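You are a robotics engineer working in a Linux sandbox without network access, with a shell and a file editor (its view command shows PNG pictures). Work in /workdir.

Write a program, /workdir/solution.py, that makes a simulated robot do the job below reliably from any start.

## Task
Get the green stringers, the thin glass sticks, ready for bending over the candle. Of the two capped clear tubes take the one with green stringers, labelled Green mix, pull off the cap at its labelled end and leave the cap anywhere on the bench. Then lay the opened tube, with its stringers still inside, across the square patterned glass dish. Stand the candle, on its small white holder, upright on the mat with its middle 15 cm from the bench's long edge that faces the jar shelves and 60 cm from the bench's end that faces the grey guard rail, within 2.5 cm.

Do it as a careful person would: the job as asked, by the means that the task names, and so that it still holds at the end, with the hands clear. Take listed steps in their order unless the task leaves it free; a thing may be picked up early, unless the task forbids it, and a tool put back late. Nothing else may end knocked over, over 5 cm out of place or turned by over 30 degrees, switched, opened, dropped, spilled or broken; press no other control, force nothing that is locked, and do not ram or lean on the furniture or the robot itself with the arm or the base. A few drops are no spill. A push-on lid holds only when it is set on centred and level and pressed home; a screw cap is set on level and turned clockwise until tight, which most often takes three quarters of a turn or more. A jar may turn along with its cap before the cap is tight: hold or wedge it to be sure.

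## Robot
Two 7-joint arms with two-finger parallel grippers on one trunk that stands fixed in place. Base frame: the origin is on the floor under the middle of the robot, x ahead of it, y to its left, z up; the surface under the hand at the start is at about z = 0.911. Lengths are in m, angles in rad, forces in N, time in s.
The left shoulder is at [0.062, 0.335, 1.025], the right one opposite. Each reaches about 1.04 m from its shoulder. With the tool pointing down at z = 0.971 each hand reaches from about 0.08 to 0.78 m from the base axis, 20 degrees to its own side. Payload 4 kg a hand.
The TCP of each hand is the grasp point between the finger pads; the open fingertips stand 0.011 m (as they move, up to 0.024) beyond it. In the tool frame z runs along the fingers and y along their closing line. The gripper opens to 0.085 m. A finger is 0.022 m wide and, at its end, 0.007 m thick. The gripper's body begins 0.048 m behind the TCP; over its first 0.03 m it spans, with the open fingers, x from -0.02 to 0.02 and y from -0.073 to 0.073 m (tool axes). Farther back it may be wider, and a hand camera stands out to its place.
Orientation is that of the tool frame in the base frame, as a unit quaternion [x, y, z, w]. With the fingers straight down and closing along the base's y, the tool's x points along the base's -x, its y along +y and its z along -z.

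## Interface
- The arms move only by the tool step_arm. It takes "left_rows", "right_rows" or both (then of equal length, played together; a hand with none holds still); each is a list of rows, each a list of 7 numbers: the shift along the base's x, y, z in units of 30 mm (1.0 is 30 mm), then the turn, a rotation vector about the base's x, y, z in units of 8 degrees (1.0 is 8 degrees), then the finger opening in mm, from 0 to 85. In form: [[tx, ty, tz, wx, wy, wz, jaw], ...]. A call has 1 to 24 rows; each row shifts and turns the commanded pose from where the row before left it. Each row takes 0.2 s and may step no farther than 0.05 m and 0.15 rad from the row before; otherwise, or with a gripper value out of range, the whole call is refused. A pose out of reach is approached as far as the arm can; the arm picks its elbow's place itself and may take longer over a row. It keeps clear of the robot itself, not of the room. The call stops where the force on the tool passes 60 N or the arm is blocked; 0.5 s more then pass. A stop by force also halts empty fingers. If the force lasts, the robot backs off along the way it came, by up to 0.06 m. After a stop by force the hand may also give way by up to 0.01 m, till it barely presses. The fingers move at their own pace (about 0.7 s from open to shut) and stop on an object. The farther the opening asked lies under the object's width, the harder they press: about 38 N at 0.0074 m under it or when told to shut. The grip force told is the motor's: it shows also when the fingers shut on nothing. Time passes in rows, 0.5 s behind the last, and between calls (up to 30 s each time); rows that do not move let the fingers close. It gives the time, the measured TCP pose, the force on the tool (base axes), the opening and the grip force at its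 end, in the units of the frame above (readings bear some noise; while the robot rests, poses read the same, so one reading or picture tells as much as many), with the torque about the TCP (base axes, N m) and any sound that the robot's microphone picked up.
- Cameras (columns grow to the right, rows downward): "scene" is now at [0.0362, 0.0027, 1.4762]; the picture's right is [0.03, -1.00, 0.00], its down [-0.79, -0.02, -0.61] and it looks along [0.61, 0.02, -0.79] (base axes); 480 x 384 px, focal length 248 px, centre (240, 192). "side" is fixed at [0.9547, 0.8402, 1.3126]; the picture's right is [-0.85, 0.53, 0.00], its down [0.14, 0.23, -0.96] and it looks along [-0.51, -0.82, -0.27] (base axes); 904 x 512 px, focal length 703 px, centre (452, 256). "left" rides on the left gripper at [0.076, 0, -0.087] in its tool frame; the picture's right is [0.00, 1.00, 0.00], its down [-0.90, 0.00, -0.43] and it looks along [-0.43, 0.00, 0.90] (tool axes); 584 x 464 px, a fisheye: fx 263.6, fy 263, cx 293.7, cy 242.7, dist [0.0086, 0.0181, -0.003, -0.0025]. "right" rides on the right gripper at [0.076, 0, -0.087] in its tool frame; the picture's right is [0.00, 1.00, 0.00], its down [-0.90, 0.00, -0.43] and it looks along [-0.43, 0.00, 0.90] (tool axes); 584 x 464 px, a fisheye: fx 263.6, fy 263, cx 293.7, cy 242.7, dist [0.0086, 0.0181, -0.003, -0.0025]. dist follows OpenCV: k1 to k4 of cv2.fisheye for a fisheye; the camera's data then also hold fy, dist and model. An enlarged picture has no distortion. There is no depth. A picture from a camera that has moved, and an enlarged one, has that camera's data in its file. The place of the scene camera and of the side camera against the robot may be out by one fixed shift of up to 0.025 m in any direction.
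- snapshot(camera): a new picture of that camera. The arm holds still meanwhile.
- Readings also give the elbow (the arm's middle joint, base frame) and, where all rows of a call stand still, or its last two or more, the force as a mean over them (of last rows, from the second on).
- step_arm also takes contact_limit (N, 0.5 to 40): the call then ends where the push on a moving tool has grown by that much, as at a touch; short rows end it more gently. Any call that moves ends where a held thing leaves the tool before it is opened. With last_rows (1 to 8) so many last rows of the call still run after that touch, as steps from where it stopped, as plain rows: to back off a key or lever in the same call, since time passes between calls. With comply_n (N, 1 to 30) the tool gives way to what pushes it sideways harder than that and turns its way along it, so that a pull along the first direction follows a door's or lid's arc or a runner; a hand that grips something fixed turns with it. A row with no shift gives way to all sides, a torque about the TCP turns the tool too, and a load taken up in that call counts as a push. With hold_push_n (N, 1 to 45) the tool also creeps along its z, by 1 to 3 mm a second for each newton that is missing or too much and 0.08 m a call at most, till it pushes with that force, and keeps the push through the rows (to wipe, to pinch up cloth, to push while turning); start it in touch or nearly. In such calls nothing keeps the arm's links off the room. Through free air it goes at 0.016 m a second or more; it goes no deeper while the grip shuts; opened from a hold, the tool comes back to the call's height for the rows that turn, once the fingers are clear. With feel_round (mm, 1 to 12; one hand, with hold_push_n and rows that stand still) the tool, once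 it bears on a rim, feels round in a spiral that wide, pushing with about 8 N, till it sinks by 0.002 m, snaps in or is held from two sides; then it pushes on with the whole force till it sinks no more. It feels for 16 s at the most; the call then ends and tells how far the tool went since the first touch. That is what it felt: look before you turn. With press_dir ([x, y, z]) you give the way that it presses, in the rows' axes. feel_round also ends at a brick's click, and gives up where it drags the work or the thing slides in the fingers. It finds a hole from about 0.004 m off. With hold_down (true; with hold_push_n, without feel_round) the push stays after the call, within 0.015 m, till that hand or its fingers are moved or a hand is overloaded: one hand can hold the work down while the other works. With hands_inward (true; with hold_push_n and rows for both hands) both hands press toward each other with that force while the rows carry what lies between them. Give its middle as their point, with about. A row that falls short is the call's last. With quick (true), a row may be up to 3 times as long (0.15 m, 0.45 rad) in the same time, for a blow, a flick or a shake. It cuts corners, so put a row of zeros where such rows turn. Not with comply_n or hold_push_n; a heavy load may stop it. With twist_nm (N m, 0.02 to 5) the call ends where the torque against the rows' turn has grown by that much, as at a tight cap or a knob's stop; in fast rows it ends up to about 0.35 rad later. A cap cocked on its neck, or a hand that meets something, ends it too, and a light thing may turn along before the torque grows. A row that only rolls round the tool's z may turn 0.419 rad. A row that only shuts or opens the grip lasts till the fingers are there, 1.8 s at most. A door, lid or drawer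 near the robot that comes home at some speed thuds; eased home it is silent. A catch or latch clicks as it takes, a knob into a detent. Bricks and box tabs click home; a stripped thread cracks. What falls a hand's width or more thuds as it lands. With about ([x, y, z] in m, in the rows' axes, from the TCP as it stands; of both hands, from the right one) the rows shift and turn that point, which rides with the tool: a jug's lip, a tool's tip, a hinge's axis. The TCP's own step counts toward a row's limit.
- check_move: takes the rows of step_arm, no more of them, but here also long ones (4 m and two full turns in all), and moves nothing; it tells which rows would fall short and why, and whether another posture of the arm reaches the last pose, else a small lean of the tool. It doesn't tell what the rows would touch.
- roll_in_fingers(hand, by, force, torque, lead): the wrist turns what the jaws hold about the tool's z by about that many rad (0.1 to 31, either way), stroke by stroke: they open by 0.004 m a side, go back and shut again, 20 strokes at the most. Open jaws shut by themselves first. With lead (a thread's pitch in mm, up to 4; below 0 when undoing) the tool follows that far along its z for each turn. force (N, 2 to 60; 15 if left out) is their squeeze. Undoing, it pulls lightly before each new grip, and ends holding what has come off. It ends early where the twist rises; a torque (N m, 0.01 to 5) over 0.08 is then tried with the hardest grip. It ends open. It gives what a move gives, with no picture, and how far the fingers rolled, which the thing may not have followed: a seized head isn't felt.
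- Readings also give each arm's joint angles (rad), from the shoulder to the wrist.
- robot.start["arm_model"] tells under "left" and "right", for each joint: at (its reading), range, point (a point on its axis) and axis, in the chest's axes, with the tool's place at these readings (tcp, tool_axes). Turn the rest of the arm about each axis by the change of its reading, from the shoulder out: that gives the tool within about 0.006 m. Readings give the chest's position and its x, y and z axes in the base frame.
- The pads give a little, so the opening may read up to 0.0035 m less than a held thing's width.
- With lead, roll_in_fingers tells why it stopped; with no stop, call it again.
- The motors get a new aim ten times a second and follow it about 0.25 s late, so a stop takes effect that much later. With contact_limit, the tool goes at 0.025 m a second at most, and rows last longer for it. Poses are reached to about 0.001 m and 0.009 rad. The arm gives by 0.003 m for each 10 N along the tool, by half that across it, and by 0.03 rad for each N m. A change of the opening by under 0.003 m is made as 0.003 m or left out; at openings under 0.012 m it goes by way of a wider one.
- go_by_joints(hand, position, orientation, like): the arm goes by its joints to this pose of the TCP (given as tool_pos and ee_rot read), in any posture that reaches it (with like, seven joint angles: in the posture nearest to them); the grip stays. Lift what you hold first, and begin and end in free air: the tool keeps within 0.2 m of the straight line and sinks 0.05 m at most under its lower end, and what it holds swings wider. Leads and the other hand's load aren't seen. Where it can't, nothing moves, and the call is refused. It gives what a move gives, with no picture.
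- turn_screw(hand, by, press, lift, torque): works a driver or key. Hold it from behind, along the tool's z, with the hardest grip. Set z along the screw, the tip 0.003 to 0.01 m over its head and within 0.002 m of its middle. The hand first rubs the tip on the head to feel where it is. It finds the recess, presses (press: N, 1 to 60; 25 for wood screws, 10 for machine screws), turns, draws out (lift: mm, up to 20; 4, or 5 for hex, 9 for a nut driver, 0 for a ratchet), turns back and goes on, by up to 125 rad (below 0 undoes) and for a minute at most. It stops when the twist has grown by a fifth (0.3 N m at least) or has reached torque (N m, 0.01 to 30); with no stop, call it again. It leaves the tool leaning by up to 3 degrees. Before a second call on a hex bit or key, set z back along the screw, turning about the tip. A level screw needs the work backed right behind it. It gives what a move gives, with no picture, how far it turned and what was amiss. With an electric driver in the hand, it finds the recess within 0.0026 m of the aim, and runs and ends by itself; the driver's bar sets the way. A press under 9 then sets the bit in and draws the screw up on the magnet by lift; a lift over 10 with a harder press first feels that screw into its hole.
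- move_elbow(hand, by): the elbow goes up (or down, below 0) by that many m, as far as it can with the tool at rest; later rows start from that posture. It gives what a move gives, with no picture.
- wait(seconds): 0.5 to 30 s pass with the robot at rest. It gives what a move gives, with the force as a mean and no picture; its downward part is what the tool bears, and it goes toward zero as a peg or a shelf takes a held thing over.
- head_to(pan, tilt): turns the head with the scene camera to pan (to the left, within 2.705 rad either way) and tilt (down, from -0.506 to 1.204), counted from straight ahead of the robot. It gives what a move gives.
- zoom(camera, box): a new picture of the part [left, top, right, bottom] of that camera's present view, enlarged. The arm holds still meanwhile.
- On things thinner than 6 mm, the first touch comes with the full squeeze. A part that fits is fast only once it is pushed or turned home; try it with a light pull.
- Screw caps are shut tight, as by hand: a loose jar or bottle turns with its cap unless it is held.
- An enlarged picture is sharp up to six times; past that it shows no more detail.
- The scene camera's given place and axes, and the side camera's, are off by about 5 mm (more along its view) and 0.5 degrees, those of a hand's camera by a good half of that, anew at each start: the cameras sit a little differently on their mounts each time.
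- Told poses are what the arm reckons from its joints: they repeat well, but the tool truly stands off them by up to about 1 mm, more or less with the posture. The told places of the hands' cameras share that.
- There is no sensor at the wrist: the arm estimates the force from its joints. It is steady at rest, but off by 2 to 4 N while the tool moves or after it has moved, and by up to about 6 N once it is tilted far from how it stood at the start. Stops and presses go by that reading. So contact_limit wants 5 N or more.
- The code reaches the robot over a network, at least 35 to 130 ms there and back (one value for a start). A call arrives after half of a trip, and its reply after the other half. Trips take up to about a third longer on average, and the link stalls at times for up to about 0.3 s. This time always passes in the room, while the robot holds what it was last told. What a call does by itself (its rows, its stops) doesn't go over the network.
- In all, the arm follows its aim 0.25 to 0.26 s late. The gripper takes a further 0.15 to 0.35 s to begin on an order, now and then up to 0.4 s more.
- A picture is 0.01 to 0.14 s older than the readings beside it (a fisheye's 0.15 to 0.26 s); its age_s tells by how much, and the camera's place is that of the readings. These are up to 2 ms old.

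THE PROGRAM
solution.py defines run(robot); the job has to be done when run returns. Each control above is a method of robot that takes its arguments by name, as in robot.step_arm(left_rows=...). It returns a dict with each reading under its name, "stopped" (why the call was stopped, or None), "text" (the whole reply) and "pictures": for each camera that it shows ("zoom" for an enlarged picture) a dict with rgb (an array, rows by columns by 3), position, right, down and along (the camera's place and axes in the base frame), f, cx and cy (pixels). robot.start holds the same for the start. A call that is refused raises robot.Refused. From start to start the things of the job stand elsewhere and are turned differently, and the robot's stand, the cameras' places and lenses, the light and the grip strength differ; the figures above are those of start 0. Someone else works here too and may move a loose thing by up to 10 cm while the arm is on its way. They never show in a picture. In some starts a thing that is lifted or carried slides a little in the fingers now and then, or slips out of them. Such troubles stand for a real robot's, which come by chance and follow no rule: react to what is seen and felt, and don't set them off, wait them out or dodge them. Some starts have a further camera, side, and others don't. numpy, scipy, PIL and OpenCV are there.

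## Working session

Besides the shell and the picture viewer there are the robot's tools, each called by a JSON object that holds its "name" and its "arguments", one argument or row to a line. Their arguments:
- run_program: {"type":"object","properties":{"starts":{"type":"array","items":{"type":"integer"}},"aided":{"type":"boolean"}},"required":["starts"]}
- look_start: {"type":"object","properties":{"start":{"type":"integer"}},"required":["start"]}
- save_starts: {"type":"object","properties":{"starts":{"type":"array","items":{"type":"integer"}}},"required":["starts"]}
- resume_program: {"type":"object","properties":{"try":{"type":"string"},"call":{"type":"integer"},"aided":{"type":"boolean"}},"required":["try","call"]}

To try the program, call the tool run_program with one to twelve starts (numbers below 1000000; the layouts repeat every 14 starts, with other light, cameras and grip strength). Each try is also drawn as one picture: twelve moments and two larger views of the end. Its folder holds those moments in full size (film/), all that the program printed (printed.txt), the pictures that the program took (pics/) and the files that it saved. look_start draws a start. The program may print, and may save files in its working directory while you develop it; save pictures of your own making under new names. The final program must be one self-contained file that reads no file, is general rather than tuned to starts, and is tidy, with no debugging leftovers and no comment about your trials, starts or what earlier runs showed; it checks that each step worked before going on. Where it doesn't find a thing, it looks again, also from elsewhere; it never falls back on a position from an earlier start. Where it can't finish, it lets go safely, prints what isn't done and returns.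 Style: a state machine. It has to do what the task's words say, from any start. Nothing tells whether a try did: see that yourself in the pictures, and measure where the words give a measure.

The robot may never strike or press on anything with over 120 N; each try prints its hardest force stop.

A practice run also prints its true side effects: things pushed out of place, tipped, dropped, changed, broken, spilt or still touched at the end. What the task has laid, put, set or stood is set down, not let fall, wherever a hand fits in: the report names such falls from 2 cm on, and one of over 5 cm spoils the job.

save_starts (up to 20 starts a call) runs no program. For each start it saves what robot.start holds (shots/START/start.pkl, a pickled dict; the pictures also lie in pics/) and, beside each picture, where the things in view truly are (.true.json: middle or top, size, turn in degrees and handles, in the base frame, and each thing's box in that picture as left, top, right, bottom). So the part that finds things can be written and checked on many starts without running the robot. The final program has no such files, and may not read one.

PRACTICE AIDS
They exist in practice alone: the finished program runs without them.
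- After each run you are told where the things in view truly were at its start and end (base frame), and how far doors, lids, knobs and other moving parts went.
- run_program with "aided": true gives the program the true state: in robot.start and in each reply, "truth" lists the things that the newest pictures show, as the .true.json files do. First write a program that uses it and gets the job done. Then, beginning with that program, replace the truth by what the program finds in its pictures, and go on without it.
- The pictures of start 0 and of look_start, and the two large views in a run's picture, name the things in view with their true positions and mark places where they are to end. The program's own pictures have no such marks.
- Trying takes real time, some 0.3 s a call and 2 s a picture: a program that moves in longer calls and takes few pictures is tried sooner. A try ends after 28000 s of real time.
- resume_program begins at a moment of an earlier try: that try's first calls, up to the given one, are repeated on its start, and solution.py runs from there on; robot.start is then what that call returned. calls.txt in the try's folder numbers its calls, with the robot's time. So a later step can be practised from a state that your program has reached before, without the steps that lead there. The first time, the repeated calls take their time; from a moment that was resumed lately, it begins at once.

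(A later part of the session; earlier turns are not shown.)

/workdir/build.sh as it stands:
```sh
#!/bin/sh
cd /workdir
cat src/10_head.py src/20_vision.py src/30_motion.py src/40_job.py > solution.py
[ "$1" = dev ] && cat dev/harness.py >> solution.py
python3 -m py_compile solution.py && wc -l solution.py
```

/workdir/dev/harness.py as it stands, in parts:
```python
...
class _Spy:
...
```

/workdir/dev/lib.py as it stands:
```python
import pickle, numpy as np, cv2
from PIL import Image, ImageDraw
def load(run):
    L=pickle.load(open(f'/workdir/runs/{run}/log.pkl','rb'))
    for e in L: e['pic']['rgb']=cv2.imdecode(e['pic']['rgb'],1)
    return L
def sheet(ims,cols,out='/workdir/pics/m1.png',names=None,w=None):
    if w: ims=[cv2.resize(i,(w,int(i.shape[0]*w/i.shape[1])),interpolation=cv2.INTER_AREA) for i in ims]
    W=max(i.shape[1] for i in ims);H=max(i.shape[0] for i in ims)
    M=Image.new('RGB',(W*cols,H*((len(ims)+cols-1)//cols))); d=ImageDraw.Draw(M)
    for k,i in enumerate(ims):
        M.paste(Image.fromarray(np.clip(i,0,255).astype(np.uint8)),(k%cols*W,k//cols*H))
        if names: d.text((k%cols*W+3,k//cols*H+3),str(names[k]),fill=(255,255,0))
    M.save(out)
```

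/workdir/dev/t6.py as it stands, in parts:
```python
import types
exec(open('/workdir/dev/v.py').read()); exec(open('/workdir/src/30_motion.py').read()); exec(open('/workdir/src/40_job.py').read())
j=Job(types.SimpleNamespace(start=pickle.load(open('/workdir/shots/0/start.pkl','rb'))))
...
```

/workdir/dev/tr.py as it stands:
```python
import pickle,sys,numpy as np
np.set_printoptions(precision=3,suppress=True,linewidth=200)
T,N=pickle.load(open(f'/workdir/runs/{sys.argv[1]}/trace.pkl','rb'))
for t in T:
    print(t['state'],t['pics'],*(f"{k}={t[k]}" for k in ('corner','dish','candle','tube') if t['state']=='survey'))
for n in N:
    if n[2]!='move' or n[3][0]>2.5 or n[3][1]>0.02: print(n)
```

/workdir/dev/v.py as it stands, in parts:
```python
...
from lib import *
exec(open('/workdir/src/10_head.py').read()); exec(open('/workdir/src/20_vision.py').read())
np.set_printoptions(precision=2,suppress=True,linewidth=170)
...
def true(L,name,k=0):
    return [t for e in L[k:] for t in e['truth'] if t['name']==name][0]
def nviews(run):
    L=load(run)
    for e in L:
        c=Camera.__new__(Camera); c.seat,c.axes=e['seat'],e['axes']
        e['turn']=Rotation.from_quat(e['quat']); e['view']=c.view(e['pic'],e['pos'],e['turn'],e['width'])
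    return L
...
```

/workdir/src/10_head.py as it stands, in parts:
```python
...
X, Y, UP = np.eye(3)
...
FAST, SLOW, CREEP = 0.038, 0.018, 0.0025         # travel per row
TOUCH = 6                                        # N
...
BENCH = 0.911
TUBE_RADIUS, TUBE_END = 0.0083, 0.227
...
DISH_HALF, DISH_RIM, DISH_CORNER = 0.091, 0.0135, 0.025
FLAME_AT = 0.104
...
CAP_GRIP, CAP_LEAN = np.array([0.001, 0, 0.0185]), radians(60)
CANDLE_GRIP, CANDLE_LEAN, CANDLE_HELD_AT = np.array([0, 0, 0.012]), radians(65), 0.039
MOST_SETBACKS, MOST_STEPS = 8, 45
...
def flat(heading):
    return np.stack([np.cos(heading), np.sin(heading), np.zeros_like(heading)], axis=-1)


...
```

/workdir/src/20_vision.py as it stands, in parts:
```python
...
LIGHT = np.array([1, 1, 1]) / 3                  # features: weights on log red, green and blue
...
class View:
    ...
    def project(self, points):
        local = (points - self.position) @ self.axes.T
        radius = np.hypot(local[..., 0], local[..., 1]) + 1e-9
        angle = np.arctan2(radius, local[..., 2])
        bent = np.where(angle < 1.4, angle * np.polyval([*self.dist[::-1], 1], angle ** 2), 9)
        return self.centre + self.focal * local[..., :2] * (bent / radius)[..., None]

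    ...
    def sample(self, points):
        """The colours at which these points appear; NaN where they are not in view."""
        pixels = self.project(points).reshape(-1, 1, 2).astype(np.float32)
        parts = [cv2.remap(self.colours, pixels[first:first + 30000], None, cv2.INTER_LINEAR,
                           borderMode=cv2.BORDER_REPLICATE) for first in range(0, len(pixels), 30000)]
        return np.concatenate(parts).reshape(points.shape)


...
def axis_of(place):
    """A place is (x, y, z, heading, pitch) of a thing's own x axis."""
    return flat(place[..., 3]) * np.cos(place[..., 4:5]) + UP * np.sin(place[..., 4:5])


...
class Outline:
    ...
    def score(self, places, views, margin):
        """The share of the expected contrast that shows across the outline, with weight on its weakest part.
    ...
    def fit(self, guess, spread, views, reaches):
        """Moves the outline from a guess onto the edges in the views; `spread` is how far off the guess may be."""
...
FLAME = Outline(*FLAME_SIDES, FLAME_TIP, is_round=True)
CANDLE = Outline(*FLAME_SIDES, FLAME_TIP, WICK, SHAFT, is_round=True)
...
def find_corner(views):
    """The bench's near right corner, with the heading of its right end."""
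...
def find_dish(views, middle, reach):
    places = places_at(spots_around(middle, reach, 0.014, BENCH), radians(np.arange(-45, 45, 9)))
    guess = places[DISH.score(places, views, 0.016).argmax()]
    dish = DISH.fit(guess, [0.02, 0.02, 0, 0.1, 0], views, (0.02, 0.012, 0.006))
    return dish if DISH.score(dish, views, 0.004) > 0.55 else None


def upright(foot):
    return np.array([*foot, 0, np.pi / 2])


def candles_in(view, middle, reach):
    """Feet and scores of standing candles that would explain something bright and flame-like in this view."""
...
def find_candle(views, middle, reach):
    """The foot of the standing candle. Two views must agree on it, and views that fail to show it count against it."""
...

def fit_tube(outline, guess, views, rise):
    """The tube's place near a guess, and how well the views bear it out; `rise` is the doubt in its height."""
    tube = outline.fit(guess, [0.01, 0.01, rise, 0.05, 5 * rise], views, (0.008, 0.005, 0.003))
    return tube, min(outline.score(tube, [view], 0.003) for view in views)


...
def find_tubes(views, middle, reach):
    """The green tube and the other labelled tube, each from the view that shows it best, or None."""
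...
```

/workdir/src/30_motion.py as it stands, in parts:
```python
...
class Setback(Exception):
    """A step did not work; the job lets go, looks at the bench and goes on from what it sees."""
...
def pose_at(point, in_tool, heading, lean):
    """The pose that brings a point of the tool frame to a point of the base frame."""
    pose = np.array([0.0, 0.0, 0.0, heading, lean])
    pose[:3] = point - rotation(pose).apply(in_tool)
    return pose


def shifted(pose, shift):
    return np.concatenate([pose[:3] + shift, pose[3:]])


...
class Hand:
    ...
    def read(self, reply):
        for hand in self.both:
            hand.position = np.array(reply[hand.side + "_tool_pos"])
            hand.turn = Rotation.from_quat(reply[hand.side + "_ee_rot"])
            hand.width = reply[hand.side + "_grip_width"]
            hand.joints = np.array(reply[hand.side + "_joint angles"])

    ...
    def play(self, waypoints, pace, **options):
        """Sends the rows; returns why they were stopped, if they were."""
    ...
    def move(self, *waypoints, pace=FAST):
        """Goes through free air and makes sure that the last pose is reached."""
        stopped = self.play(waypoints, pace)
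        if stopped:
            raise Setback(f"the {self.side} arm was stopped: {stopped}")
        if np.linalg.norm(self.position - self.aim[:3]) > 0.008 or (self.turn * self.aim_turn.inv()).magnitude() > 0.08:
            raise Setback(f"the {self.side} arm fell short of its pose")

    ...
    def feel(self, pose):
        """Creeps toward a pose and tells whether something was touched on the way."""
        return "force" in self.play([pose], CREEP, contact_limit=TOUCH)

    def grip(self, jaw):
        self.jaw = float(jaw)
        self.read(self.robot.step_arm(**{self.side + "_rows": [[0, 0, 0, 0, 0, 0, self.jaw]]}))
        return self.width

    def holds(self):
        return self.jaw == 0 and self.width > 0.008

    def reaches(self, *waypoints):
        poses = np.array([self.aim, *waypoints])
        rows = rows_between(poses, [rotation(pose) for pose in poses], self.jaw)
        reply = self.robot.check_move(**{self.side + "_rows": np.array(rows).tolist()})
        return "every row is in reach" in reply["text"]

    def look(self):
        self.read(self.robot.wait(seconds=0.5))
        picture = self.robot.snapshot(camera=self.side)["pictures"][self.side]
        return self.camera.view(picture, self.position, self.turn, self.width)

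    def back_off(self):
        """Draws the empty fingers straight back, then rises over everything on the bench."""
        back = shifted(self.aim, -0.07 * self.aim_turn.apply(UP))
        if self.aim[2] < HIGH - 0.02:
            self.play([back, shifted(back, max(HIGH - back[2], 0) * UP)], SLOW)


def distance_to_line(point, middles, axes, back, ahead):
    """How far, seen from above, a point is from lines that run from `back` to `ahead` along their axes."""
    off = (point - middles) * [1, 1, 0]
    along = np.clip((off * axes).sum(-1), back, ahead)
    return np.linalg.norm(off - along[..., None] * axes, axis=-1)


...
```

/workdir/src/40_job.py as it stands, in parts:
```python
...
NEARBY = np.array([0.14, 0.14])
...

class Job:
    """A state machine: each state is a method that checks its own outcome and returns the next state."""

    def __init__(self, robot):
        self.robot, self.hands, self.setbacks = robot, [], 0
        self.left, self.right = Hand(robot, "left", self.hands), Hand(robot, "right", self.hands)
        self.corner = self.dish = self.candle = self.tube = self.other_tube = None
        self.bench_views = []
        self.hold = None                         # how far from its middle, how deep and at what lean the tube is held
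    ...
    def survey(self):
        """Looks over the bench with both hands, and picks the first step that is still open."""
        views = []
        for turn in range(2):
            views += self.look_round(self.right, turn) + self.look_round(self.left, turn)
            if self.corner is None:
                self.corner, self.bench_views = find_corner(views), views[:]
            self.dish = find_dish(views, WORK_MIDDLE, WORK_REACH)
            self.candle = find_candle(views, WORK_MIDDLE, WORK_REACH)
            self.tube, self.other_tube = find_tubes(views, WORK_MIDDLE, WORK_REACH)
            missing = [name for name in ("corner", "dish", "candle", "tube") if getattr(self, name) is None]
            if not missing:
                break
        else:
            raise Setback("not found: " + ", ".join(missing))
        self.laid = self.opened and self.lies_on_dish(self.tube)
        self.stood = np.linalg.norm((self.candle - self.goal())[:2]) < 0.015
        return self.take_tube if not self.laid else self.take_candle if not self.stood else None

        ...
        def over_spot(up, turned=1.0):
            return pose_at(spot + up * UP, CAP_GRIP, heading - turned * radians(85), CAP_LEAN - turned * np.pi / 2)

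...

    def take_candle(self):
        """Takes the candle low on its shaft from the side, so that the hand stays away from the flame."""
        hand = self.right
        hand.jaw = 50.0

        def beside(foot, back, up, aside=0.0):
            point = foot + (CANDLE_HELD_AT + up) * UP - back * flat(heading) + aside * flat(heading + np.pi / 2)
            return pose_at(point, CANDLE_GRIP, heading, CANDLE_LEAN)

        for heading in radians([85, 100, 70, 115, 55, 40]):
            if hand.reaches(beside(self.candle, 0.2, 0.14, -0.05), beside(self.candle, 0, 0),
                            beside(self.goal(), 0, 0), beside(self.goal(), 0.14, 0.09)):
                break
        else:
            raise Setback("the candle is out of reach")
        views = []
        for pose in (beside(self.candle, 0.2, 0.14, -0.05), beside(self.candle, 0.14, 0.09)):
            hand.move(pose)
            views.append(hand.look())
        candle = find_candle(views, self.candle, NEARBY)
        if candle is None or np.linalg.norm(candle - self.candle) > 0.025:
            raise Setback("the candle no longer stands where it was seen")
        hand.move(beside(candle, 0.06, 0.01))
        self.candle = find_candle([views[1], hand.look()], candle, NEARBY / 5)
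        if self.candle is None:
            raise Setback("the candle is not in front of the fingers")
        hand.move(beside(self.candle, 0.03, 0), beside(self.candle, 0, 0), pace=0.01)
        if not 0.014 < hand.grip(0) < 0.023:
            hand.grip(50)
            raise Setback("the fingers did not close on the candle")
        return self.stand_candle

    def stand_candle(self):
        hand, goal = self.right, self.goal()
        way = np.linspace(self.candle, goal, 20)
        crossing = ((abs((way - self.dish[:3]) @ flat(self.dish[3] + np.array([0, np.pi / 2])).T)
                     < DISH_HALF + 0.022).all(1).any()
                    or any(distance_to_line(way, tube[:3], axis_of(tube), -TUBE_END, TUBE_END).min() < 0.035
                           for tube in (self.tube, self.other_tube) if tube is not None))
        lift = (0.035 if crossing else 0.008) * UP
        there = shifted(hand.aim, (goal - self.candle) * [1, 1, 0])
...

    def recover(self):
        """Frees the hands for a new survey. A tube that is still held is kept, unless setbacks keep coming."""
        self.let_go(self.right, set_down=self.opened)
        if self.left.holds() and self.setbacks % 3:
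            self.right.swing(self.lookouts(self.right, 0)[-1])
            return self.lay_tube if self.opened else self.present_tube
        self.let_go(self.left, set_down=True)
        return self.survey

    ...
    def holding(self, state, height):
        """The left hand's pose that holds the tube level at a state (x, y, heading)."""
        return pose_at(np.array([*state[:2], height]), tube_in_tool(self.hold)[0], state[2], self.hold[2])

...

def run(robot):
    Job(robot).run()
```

View /workdir/pics/m1.png

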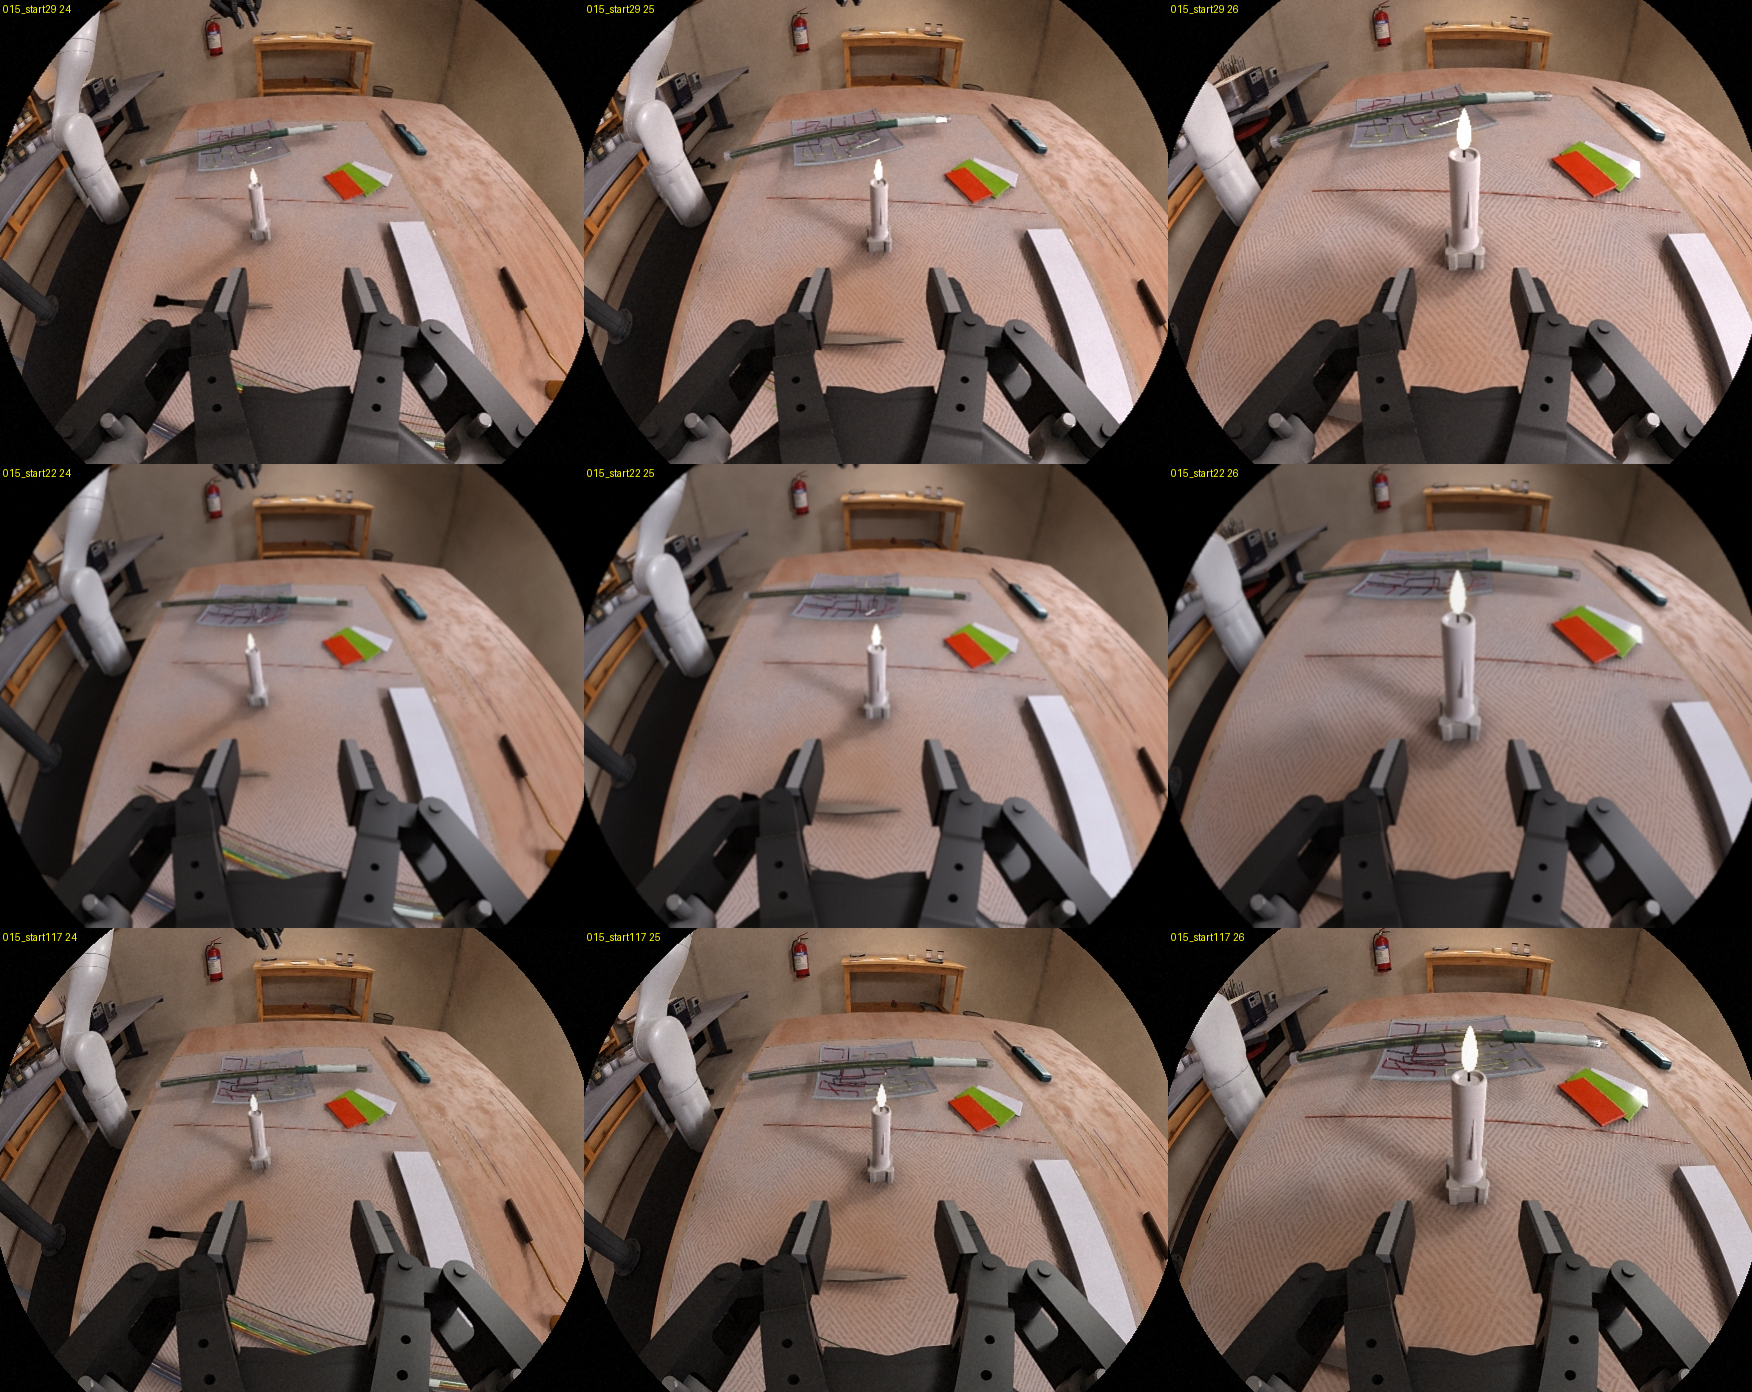

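```bash
cd /workdir && python3 - <<'E'
import pickle,numpy as np
for r in ('015_start29','015_start22','015_start117','015_start102','015_start11','015_start13'):
    C=pickle.load(open(f'runs/{r}/calls.pkl','rb'))
    ks=[k for k,c in enumerate(C) if c['state']=='stand_candle']
    print(r)
    for k in range(ks[0]-2,ks[0]+3):
        x=C[k]['reply']; print('  ',k+1,x['right_tool_pos'],x['right_wrist_force'],x['right_moment'],x['right_grip_width'],x['right_finger_force'],x.get('heard'))
C=pickle.load(open(f'runs/015_start29/calls.pkl','rb'))
print(C[99]['reply']['text'])
E
cat shots/0/pics/*right*.true.json | python3 -c "
import json,sys
for t in json.load(sys.stdin): print(t)" 2>/dev/null | head -30
```

```text
015_start29
   99 [0.5233, 0.0409, 0.9546] [-0.3, -1.5, -0.8] [-0.14, -0.02, -0.21] 0.0498 0.1 None
   100 [0.5221, 0.042, 0.9551] [-0.5, -1.3, -1.2] [0.0, 0.07, -0.2] 0.0171 38.8 None
   101 [0.5221, 0.0413, 0.9627] [0.1, -1.0, -2.4] [0.22, -0.12, -0.16] 0.0171 38.8 None
   102 [0.4229, 0.0149, 0.9634] [-1.3, -0.7, -0.5] [0.04, -0.02, -0.24] 0.0171 38.8 None
   103 [0.4225, 0.0151, 0.9485] [-0.7, -0.3, 0.6] [-0.18, -0.03, -0.15] 0.0171 39.1 None
015_start22
   127 [0.5224, -0.009, 0.9546] [-0.2, 2.0, -2.1] [0.06, -0.16, -0.35] 0.0504 0.0 None
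   128 [0.5226, -0.0087, 0.9548] [-0.5, 2.2, -2.0] [0.04, -0.21, -0.33] 0.0171 38.6 None
   129 [0.5224, -0.0087, 0.9633] [0.1, 2.3, -1.5] [-0.09, -0.14, -0.15] 0.0171 39.0 None
   130 [0.4199, -0.0346, 0.9623] [-0.4, 2.1, -2.6] [0.1, -0.11, -0.12] 0.0171 39.4 None
   131 [0.42, -0.0342, 0.9548] [-0.5, 2.1, -1.8] [-0.09, -0.1, -0.21] 0.0171 39.1 None
015_start117
   99 [0.473, 0.0398, 0.9547] [2.7, -1.8, 1.5] [-0.23, 0.07, 0.33] 0.0496 0.0 None
   100 [0.4729, 0.0395, 0.9548] [2.9, -1.8, 1.5] [-0.21, 0.07, 0.33] 0.0171 41.3 None
   101 [0.473, 0.0405, 0.9627] [3.5, -0.6, 0.6] [-0.07, 0.2, 0.54] 0.0171 41.7 None
   102 [0.371, 0.0168, 0.9627] [5.7, 0.5, 1.7] [-0.06, 0.33, 0.73] 0.0171 41.6 None
   103 [0.3701, 0.0165, 0.9629] [4.2, 0.0, 2.0] [-0.12, 0.29, 0.59] 0.0171 41.2 None
015_start102
   99 [0.5233, 0.0411, 0.9548] [-1.9, -0.1, 3.6] [-0.47, -0.09, -0.26] 0.0496 0.1 None
   100 [0.5233, 0.041, 0.955] [-2.0, -0.3, 3.3] [-0.42, -0.09, -0.29] 0.0171 31.8 None
   101 [0.523, 0.041, 0.9626] [-2.6, -0.1, 3.4] [-0.61, -0.02, -0.32] 0.0171 31.8 None
   102 [0.4226, 0.0166, 0.9628] [-2.0, 0.9, 3.8] [-0.56, -0.07, -0.33] 0.0171 31.9 None
   103 [0.4227, 0.0163, 0.955] [-1.9, 0.2, 4.1] [-0.43, -0.05, -0.32] 0.0171 31.8 None
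015_start11
   103 [0.4728, 0.039, 0.9547] [-1.4, -1.0, -1.1] [-0.01, 0.12, -0.36] 0.0495 0.1 None
   104 [0.4727, 0.0388, 0.9547] [-1.3, -1.3, -1.1] [0.08, 0.13, -0.4] 0.0172 40.4 None
   105 [0.4725, 0.0384, 0.9632] [-0.8, -0.2, -2.5] [0.12, 0.12, -0.39] 0.0172 40.9 None
   106 [0.3719, 0.017, 0.9631] [1.7, 0.6, -1.2] [-0.06, 0.27, 0.1] 0.0172 41.1 None
   107 [0.3715, 0.0171, 0.9544] [0.9, -0.3, 0.2] [0.02, 0.22, -0.05] 0.0172 41.2 None
015_start13
   113 [0.4739, 0.0401, 0.9543] [-2.3, -0.5, -0.8] [0.25, -0.41, -0.42] 0.0496 0.0 None
   114 [0.4738, 0.0399, 0.9545] [-2.5, -0.5, -0.5] [0.23, -0.42, -0.43] 0.0172 39.0 None
   115 [0.4735, 0.0398, 0.963] [-2.0, -0.6, -1.7] [0.22, -0.24, -0.36] 0.0172 39.5 None
   116 [0.373, 0.0125, 0.963] [-2.5, 0.3, -1.1] [0.3, -0.34, -0.54] 0.0172 39.7 None
   117 [0.3729, 0.0123, 0.9543] [-3.1, 0.4, 0.2] [0.16, -0.38, -0.54] 0.0172 39.9 None
clock: 153.2
left_tool_pos: [0.4996, 0.4797, 1.1798]
left_ee_rot: [0.8, -0.482, 0.306, 0.184]
left_wrist_force: [0.7, 0.3, 0.9]
left_mean force: [0.73, 0.27, 1.02]
left_moment: [0.01, 0.31, -0.17]
left_grip_width: 0.0258
left_finger_force: 0.2
left_joint angles: [-1.194, 0.494, -0.761, 1.162, -0.398, 1.611, 1.566]
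left_elbow: [0.125, 0.5151, 1.397]
right_tool_pos: [0.5221, 0.042, 0.9551]
right_ee_rot: [0.623, 0.57, 0.394, -0.363]
right_wrist_force: [-0.5, -1.3, -1.2]
right_mean force: [-0.24, -1.53, -0.69]
right_moment: [0.0, 0.07, -0.2]
right_grip_width: 0.0171
right_finger_force: 38.8
right_joint angles: [-0.201, 0.812, -0.632, 1.831, -1.288, 0.654, 2.391]
right_elbow: [0.355, -0.3971, 1.3168]
right joints allow a turn about the tool's z of: [5.411, -2.793]
chest position: [-0.0001, 0.0, 1.0249]
chest axes: [[1.0, 0.0, 0.0], [0.0, 1.0, 0.0], [0.0, 0.0, 1.0]]
head pan, tilt: [0.005, 0.833]
time_s
things
```

```bash
cd /workdir && python3 dev/tr.py 015_start13 | cut -c1-170; cat > /tmp/a.py <<'E'
exec(open('/workdir/dev/v.py').read())
L=nviews('015_start22')
ks=[k for k,e in enumerate(L) if e['tag']=='take_candle']
c=np.array([0.524,0.003,0.911])
for k in ks:
    v=L[k]['view']
    print(k,[(np.round(f,4).tolist(),round(float(s),2)) for f,s in candles_in(v,c,np.array([.03,.03]))], [round(float(CANDLE.score(upright(c+[0,d,0]),[v],0.003)),2) for d in (-.003,0,.003)])
    fl=c+FLAME_AT*UP
    print('  bright',v.sample(fl[None])@LIGHT,np.nanpercentile(v.colours@LIGHT,90))
ims=[]
for r,k in (('015_start29',26),('015_start117',26),('015_start22',26)):
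    e=nviews(r)[k]; t=[t for t in e['truth'] if t['name']=='kiln post'][0]
    u,w=e['view'].project(np.array(t['centre'])).astype(int)
    ims.append(cv2.resize(e['pic']['rgb'][w-40:w+30,u-35:u+35],None,fx=7,fy=7,interpolation=cv2.INTER_CUBIC))
sheet(ims,3)
E
python3 /tmp/a.py
```

```text
survey 11 corner=[ 0.225 -0.577  0.911  0.003  0.   ] dish=[ 0.362  0.266  0.911 -0.317  0.   ] candle=[0.475 0.054 0.911] tube=[ 0.458 -0.226  0.923 -0.377  0.001]
take_tube 15
present_tube 17
pull_cap 21
put_cap 21
lay_tube 28
take_candle 31
stand_candle 31
survey 42 corner=[ 0.225 -0.577  0.911  0.003  0.   ] dish=[ 0.363  0.266  0.911 -0.316  0.   ] candle=[0.374 0.027 0.911] tube=[ 0.359  0.265  0.924 -1.886  0.021]
('take_tube', 14, 'nudge_needed', 0.012555822735847388)
('take_tube', 14, 'feel', (False, [0.0008, 0.0013, 0.0002]))
('take_tube', 14, 'feel', (False, [0.0009, 0.0008, -0.0005]))
('take_tube', 14, 'grip', 0.016)
('present_tube', 16, 'check_hold', ([-0.2, 18.3], 20.5, [0.464, -0.213, 0.961, -0.429, -0.012]))
('present_tube', 17, 'watch_candle', [0.475, 0.054, 0.911])
('pull_cap', 18, 'check_hold', ([0.2, 18.3], 21.3, [0.42, -0.119, 0.961, -1.222, -0.013]))
('pull_cap', 20, 'grip', 0.0196)
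('pull_cap', 21, 'check_hold', ([-0.1, 18.3], 21.8, [0.421, -0.119, 0.962, -1.22, -0.023]))
('put_cap', 21, 'find_bare_spot', [0.5330864025459442, -0.425979196115745, 0.911])
('put_cap', 21, 'feel', (True, [0.0009, -0.0018, 0.01]))
('put_cap', 21, 'grip', 0.0316)
('lay_tube', 22, 'check_hold', ([-0.0, 18.3], 21.8, [0.421, -0.119, 0.961, -1.22, -0.023]))
('lay_tube', 23, 'watch_candle', [0.475, 0.054, 0.911])
('lay_tube', 24, 'check_hold', ([1.7, 18.3], 21.4, [0.341, 0.063, 0.962, -1.602, 0.006]))
('lay_tube', 25, 'watch_candle', [0.475, 0.054, 0.911])
('lay_tube', 27, 'check_hold', ([2.8, 18.3], 20.6, [0.363, 0.268, 0.961, -1.888, 0.016]))
('lay_tube', 27, 'feel', (True, [0.0013, 0.0011, 0.0106]))
('lay_tube', 27, 'grip', 0.026)
('take_candle', 31, 'grip', 0.0172)
('stand_candle', 31, 'feel', (True, [0.0008, -0.0005, 0.0064]))
('stand_candle', 31, 'grip', 0.0503)
24 [([0.524, 0.003, 0.911], 1.0)] [1.0, 1.0, 0.98]
  bright [5.56] 5.163287003835042
25 [([0.524, 0.005, 0.911], 0.87)] [0.86, 0.85, 0.86]
  bright [5.6] 5.231586138407389
26 [([0.524, -0.005, 0.911], 0.94)] [0.89, 0.9, 0.88]
  bright [5.55] 5.177859306335448
32 [([0.524, 0.003, 0.911], 1.0)] [1.0, 1.0, 0.94]
  bright [5.52] 5.116268475850423
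33 [([0.526, 0.007, 0.911], 0.87)] [0.84, 0.84, 0.82]
  bright [5.56] 5.165570259094238
34 [([0.524, -0.003, 0.911], 0.96)] [0.93, 0.9, 0.87]
  bright [5.58] 5.198901001612347
```

View /workdir/pics/m1.png

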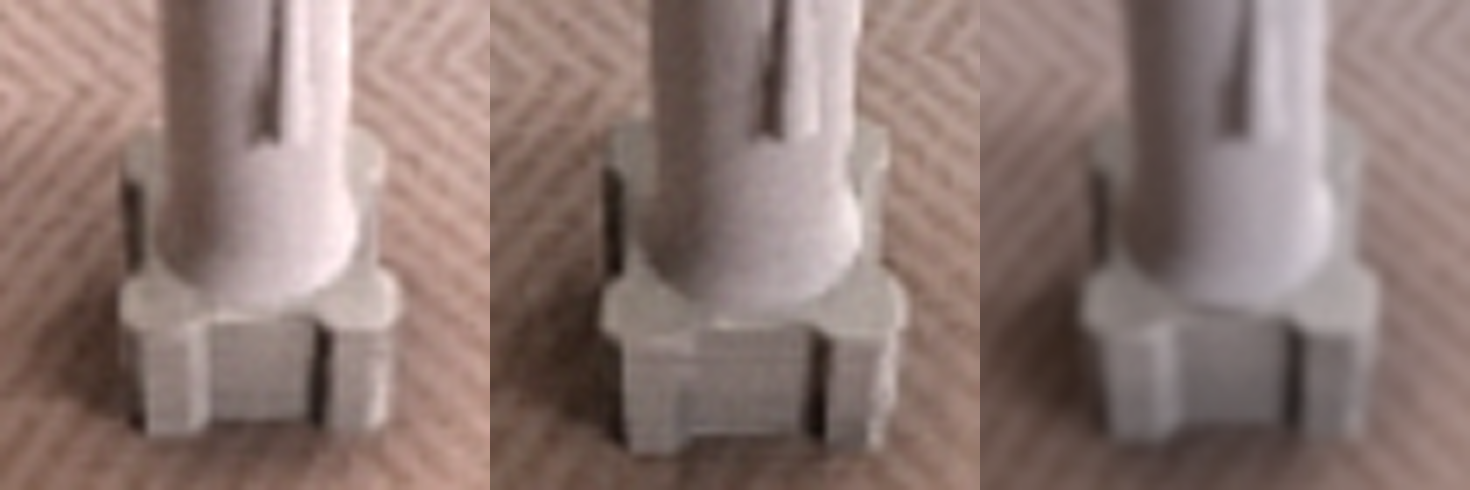

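```bash
cd /workdir && cat > /tmp/a.py <<'E'
exec(open('/workdir/dev/v.py').read())
np.set_printoptions(precision=1,suppress=True,linewidth=170)
import os
rng=np.random.default_rng(0)
def fit_candle(guess, views, O=CANDLE):
    candle = O.fit(upright(guess), [0.008, 0.008, 0.001, 0, 0], views, (0.007, 0.004, 0.003))
    return candle[:3], [round(float(CANDLE.score(candle, [view], 0.003)),2) for view in views]
for r in sorted(os.listdir('/workdir/runs')):
    if not r.startswith(('013','015')): continue
    L=nviews(r); ks=[k for k,e in enumerate(L) if e['tag']=='take_candle'][:3]
    if len(ks)<3: continue
    p=np.array(true(L,'kiln post')['centre']); p[2]=BENCH
    V=[L[k]['view'] for k in ks]
    g=p+[*rng.normal(0,0.003,2),0]
    a,s=fit_candle(g,V); b,t=fit_candle(g,V,FLAME); c,u=fit_candle(g+0.019*UP,V)
    print(r,1000*(a-p),s,1000*(b-p),t,'bare',1000*(c-p),u)
L=nviews('015_start13')
WM,WR=np.array([0.52,0.0]),np.array([0.32,0.62])
for ks in (range(5),range(31,36)):
    V=[L[k]['view'] for k in ks]
    print(find_corner(V),find_dish(V,WM,WR),find_candle(V,WM,WR),find_tubes(V,WM,WR))
    for v in V: print([(np.round(f,3).tolist(),round(float(s),2)) for f,s in candles_in(v,WM,WR)])
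E
python3 /tmp/a.py
```

```text
013_start1 [ 1.3  6.4 -3.8] [0.94, 0.76, 0.87] [ 0.3  3.8 -0.7] [0.92, 0.64, 0.77] bare [ 3.  16.3 19.2] [-0.23, -0.33, -0.24]
013_start12 [-0.7  0.   0.9] [0.92, 0.86, 0.71] [-0.8  0.4  0.9] [0.94, 0.85, 0.69] bare [-0.3  1.7 12. ] [0.08, -0.11, -0.03]
013_start17 [-0.9  3.7 -1.4] [0.97, 0.73, 0.83] [-1.1  4.4 -1.2] [0.96, 0.69, 0.79] bare [-0.2  5.9 17.6] [-0.35, -0.49, -0.43]
013_start8 [ 0.3  3.3 -0.5] [0.93, 0.72, 0.84] [-0.3  4.2 -0.3] [0.99, 0.61, 0.76] bare [ 2.3 14.1 22.4] [-0.19, -0.22, 0.27]
015_start102 [ 1.   4.4 -3.5] [0.88, 0.75, 0.74] [ 0.   1.4 -0.2] [0.85, 0.62, 0.56] bare [ 1.8  6.6 16.4] [-0.5, -0.61, -0.15]
015_start11 [ 0.4  0.4 -0.1] [0.99, 0.71, 0.77] [0.1 1.  0.1] [0.99, 0.64, 0.7] bare [ 2.2 11.3 18.7] [-0.54, -0.35, -0.31]
015_start117 [ 0.2  1.1 -0.7] [1.0, 0.87, 0.72] [-0.   0.9 -0.1] [1.0, 0.85, 0.67] bare [-1.  27.9  8.4] [-0.42, -0.67, 0.0]
015_start13 [ 1.8  4.7 -2.7] [0.96, 0.84, 0.96] [ 0.8  2.9 -0.5] [0.82, 0.75, 0.86] bare [ 2.3  8.4 17.9] [-0.39, -0.51, -0.41]
015_start22 [ 0.3  3.1 -1. ] [1.0, 0.88, 0.95] [-0.   3.4 -0.6] [1.0, 0.83, 0.9] bare [ 1.5  9.9 16.2] [-0.46, -0.53, -0.41]
015_start29 [ 0.1  1.  -0.1] [1.0, 0.62, 0.71] [-0.2  1.6  0.3] [0.99, 0.57, 0.68] bare [ 0.9  4.  28.1] [-0.38, -0.28, 0.33]
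[ 0.2 -0.6  0.9  0.   0. ] None [0.5 0.1 0.9] (array([ 0.5, -0.2,  0.9, -0.4, -0. ]), array([ 0.5, -0.3,  0.9, -0.4, -0. ]))
[([0.55, -0.306, 0.911], 0.61)]
[([0.478, 0.048, 0.911], 0.98), ([0.618, -0.296, 0.911], 0.66), ([0.626, -0.32, 0.911], 0.65)]
[([0.476, 0.056, 0.911], 0.99)]
[([0.474, 0.054, 0.911], 0.98)]
[([0.474, 0.056, 0.911], 0.95)]
[ 0.2 -0.6  0.9  0.   0. ] None [0.4 0.  0.9] (array([ 0.4,  0.3,  0.9, -1.9,  0. ]), array([ 0.5, -0.3,  0.9, -0.4, -0. ]))
[([0.552, -0.304, 0.911], 0.59), ([0.376, 0.022, 0.911], 0.57)]
[([0.628, -0.318, 0.911], 0.59)]
[([0.376, 0.026, 0.911], 0.82)]
[([0.374, 0.028, 0.911], 1.0)]
[([0.374, 0.028, 0.911], 0.96), ([0.364, 0.214, 0.911], 0.56)]
```

```bash
cd /workdir && python3 - <<'E'
import re
def sub(f,a,b):
    s=open(f).read(); assert s.count(a)==1,(f,a,s.count(a)); open(f,'w').write(s.replace(a,b))
sub('src/10_head.py',"CANDLE_GRIP, CANDLE_LEAN, CANDLE_HELD_AT = np.array([0, 0, 0.012]), radians(65), 0.039",
 "HOLDER_GRIP, HOLDER_LEAN, HOLDER_HELD_AT = np.array([0, 0, 0.01]), radians(68), 0.0185")
sub('src/20_vision.py','''def fit_tube(outline''','''def fit_candle(guess, views):
    """The foot near a guess, if the views show the candle upright and as tall as it is on its holder."""
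    candle = FLAME.fit(upright(guess), [0.008, 0.008, 0.001, 0, 0], views, (0.007, 0.004, 0.003))
    return candle[:3] if min(CANDLE.score(candle, [view], 0.003) for view in views) > 0.35 else None


def fit_tube(outline''')
s=open('src/40_job.py').read()
a=s.index('    def take_candle(self):'); b=s.index('    def recover(self):')
s=s[:a]+'''    def take_candle(self):
        """Takes the candle by its holder, from the side, so that the hand stays away from the flame."""
        hand = self.right
        hand.jaw = 55.0

        def beside(foot, back, up, aside=0.0):
            return holder_pose(foot, heading, back, up, aside)

        for heading in radians([85, 100, 70, 115, 55, 40]):
            if hand.reaches(beside(self.candle, 0.2, 0.16, -0.06), beside(self.candle, 0, 0),
                            beside(self.goal(), 0, 0), beside(self.goal(), 0.14, 0.11)):
                break
        else:
            raise Setback("the candle is out of reach")
        views = []
        for pose in (beside(self.candle, 0.2, 0.16, -0.06), beside(self.candle, 0.14, 0.11)):
            hand.move(pose)
            views.append(hand.look())
        candle = find_candle(views, self.candle, NEARBY)
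        if candle is None or np.linalg.norm(candle - self.candle) > 0.025:
            raise Setback("the candle no longer stands where it was seen")
        hand.move(beside(candle, 0.06, 0.03))
        candle = fit_candle(candle, views + [hand.look()])
        if candle is None:
            raise Setback("the candle is not in front of the fingers")
        self.candle = candle
        hand.move(beside(candle, 0.025, 0.004), beside(candle, 0, 0), pace=0.01)
        if not 0.023 < hand.grip(0) < 0.039:
            hand.grip(55)
            raise Setback("the fingers did not close on the holder")
        return self.stand_candle

    def stand_candle(self):
        """Carries the holder just over the mat, or over what lies in its way, and sets it down."""
        hand, goal, heading = self.right, self.goal(), self.right.aim[3]
        way = np.linspace(self.candle, goal, 20)
        crossing = ((abs((way - self.dish[:3]) @ flat(self.dish[3] + np.array([0, np.pi / 2])).T)
                     < DISH_HALF + 0.03).all(1).any()
                    or any(distance_to_line(way, tube[:3], axis_of(tube), -TUBE_END, TUBE_END).min() < 0.045
                           for tube in (self.tube, self.other_tube) if tube is not None))
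        lift = 0.035 if crossing else 0.008
        hand.move(holder_pose(self.candle, heading, 0, lift), pace=0.004)
        hand.move(holder_pose(goal, heading, 0, lift), pace=0.008)
        if not hand.holds():
            raise Setback("the holder has left the fingers")
        if not hand.set_down(holder_pose(goal, heading, 0, 0)):
            raise Setback("the holder did not meet the mat")
        hand.grip(55)
        hand.move(holder_pose(goal, heading, 0.025, 0.006), holder_pose(goal, heading, 0.06, 0.03), pace=0.012)
        views = [hand.look()]
        hand.move(holder_pose(goal, heading, 0.14, 0.11), holder_pose(goal, heading, 0.2, 0.16, -0.06))
        self.stood = fit_candle(goal, views + [hand.look()]) is not None
        if not self.stood:
            raise Setback("the candle does not stand on its holder where it was put")
        hand.back_off()
        return self.survey

'''+s[b:]
s=s.replace('''        self.stood = np.linalg.norm((self.candle - self.goal())[:2]) < 0.015''','''        self.stood = self.stood and np.linalg.norm((self.candle - self.goal())[:2]) < 0.015''')
s=s.replace('''class Job:''','''def holder_pose(foot, heading, back, up, aside=0.0):
    """The pose that grips the candle's holder, or one that stands back from it."""
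    point = foot + (HOLDER_HELD_AT + up) * UP - back * flat(heading) + aside * flat(heading + np.pi / 2)
    return pose_at(point, HOLDER_GRIP, heading, HOLDER_LEAN)


class Job:''')
open('src/40_job.py','w').write(s)
E
grep -n "feel" src/*.py; python3 - <<'E'
import pickle,glob,numpy as np
for r in sorted(glob.glob('/workdir/runs/01[35]*')):
    try: T,N=pickle.load(open(r+'/trace.pkl','rb'))
    except: continue
    print(r[-14:],[(n[0][:7],n[3][0],n[3][1][2]) for n in N if n[2]=='feel'])
E
```

```text
src/30_motion.py:125:    def feel(self, pose):
src/40_job.py:106:            hand.feel(over(tube, 0.01))
src/40_job.py:109:        if hand.feel(over(tube, 0)):
src/40_job.py:180:        if not hand.feel(over_spot(0)):
src/40_job.py:199:        if not hand.feel(self.holding(target, rest - 0.007)):
src/40_job.py:420:            hand.feel(shifted(hand.aim, (BENCH - hand.aim[2]) * UP))
uns/013_start1 [('take_tu', False, -0.0), ('take_tu', False, -0.0008), ('put_cap', True, 0.0087), ('lay_tub', True, 0.01), ('stand_c', True, 0.0073)]
ns/013_start11 [('take_tu', True, 0.0088), ('survey', True, 0.0465)]
ns/013_start12 [('take_tu', False, 0.002), ('take_tu', False, 0.0018), ('put_cap', True, 0.0093), ('lay_tub', True, 0.0097), ('stand_c', True, 0.0065)]
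ns/013_start13 [('take_tu', True, 0.0082), ('survey', True, 0.0404)]
ns/013_start17 [('take_tu', False, 0.0011), ('take_tu', False, 0.0007), ('put_cap', True, 0.0088), ('lay_tub', True, 0.0089), ('stand_c', True, 0.0063)]
uns/013_start8 [('take_tu', False, -0.0003), ('take_tu', False, 0.0003), ('put_cap', True, 0.0097), ('lay_tub', True, 0.013), ('stand_c', True, 0.0066)]
s/015_start102 [('take_tu', False, -0.0001), ('take_tu', False, -0.0002), ('put_cap', True, 0.0083), ('lay_tub', True, 0.008), ('stand_c', True, 0.007)]
ns/015_start11 [('take_tu', False, 0.0004), ('take_tu', False, 0.0011), ('put_cap', True, 0.0089), ('lay_tub', True, 0.0092), ('stand_c', True, 0.0061)]
s/015_start117 [('take_tu', False, 0.0002), ('take_tu', False, -0.0001), ('put_cap', True, 0.0082), ('lay_tub', True, 0.0099), ('stand_c', True, 0.0155)]
ns/015_start13 [('take_tu', False, 0.0002), ('take_tu', False, -0.0005), ('put_cap', True, 0.01), ('lay_tub', True, 0.0106), ('stand_c', True, 0.0064)]
ns/015_start22 [('take_tu', False, 0.0008), ('take_tu', False, -0.0001), ('put_cap', True, 0.0093), ('lay_tub', True, 0.0072), ('stand_c', True, 0.0067)]
ns/015_start29 [('take_tu', False, -0.0003), ('take_tu', False, -0.0003), ('put_cap', True, 0.009), ('lay_tub', True, 0.0087), ('stand_c', False, 0.0004), ('recover', True, 0.0249)]
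```

```bash
cd /workdir && cat > dev/sub.py <<'E'
def sub(f,a,b):
    f='/workdir/src/'+f
    s=open(f).read(); assert s.count(a)==1,(f,a,s.count(a)); open(f,'w').write(s.replace(a,b))
H,V,M,J='10_head.py','20_vision.py','30_motion.py','40_job.py'
E
python3 - <<'E'
exec(open('/workdir/dev/sub.py').read())
sub(M,'''    def feel(self, pose):
        """Creeps toward a pose and tells whether something was touched on the way."""
        return "force" in self.play([pose], CREEP, contact_limit=TOUCH)
''','''    def feel(self, pose, beyond=0.0):
        """Creeps down to a pose, or a little beyond it, and tells whether something was touched.

        The force is only an estimate, so a touch well over the pose is tried once more.
        """
        for _ in range(2):
            touched = "force" in self.play([shifted(pose, -beyond * UP)], CREEP, contact_limit=TOUCH)
            if not touched or self.position[2] < pose[2] + 0.004:
                break
        return touched
''')
sub(J,"if not hand.feel(over_spot(0)):","if not hand.feel(over_spot(0.009), beyond=0.009):")
sub(J,"if not hand.feel(self.holding(target, rest - 0.007)):","if not hand.feel(self.holding(target, rest + 0.002), beyond=0.009):")
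sub(J,"if not hand.set_down(holder_pose(goal, heading, 0, 0)):","if not hand.feel(holder_pose(goal, heading, 0, 0), beyond=0.007):")
E
cat >> dev/harness.py <<'E'
E
python3 - <<'E'
s=open('/workdir/dev/harness.py').read()
s=s.replace('''def run(robot):
    try: Job(_Spy(robot)).run()''','''PRESET = {}
def run(robot):
    try:
        job = Job(_Spy(robot))
        for k, v in PRESET.items(): setattr(job, k, v)
        job.run()''')
open('/workdir/dev/harness.py','w').write(s)
E
./build.sh dev
```

```text
1068 solution.py
```

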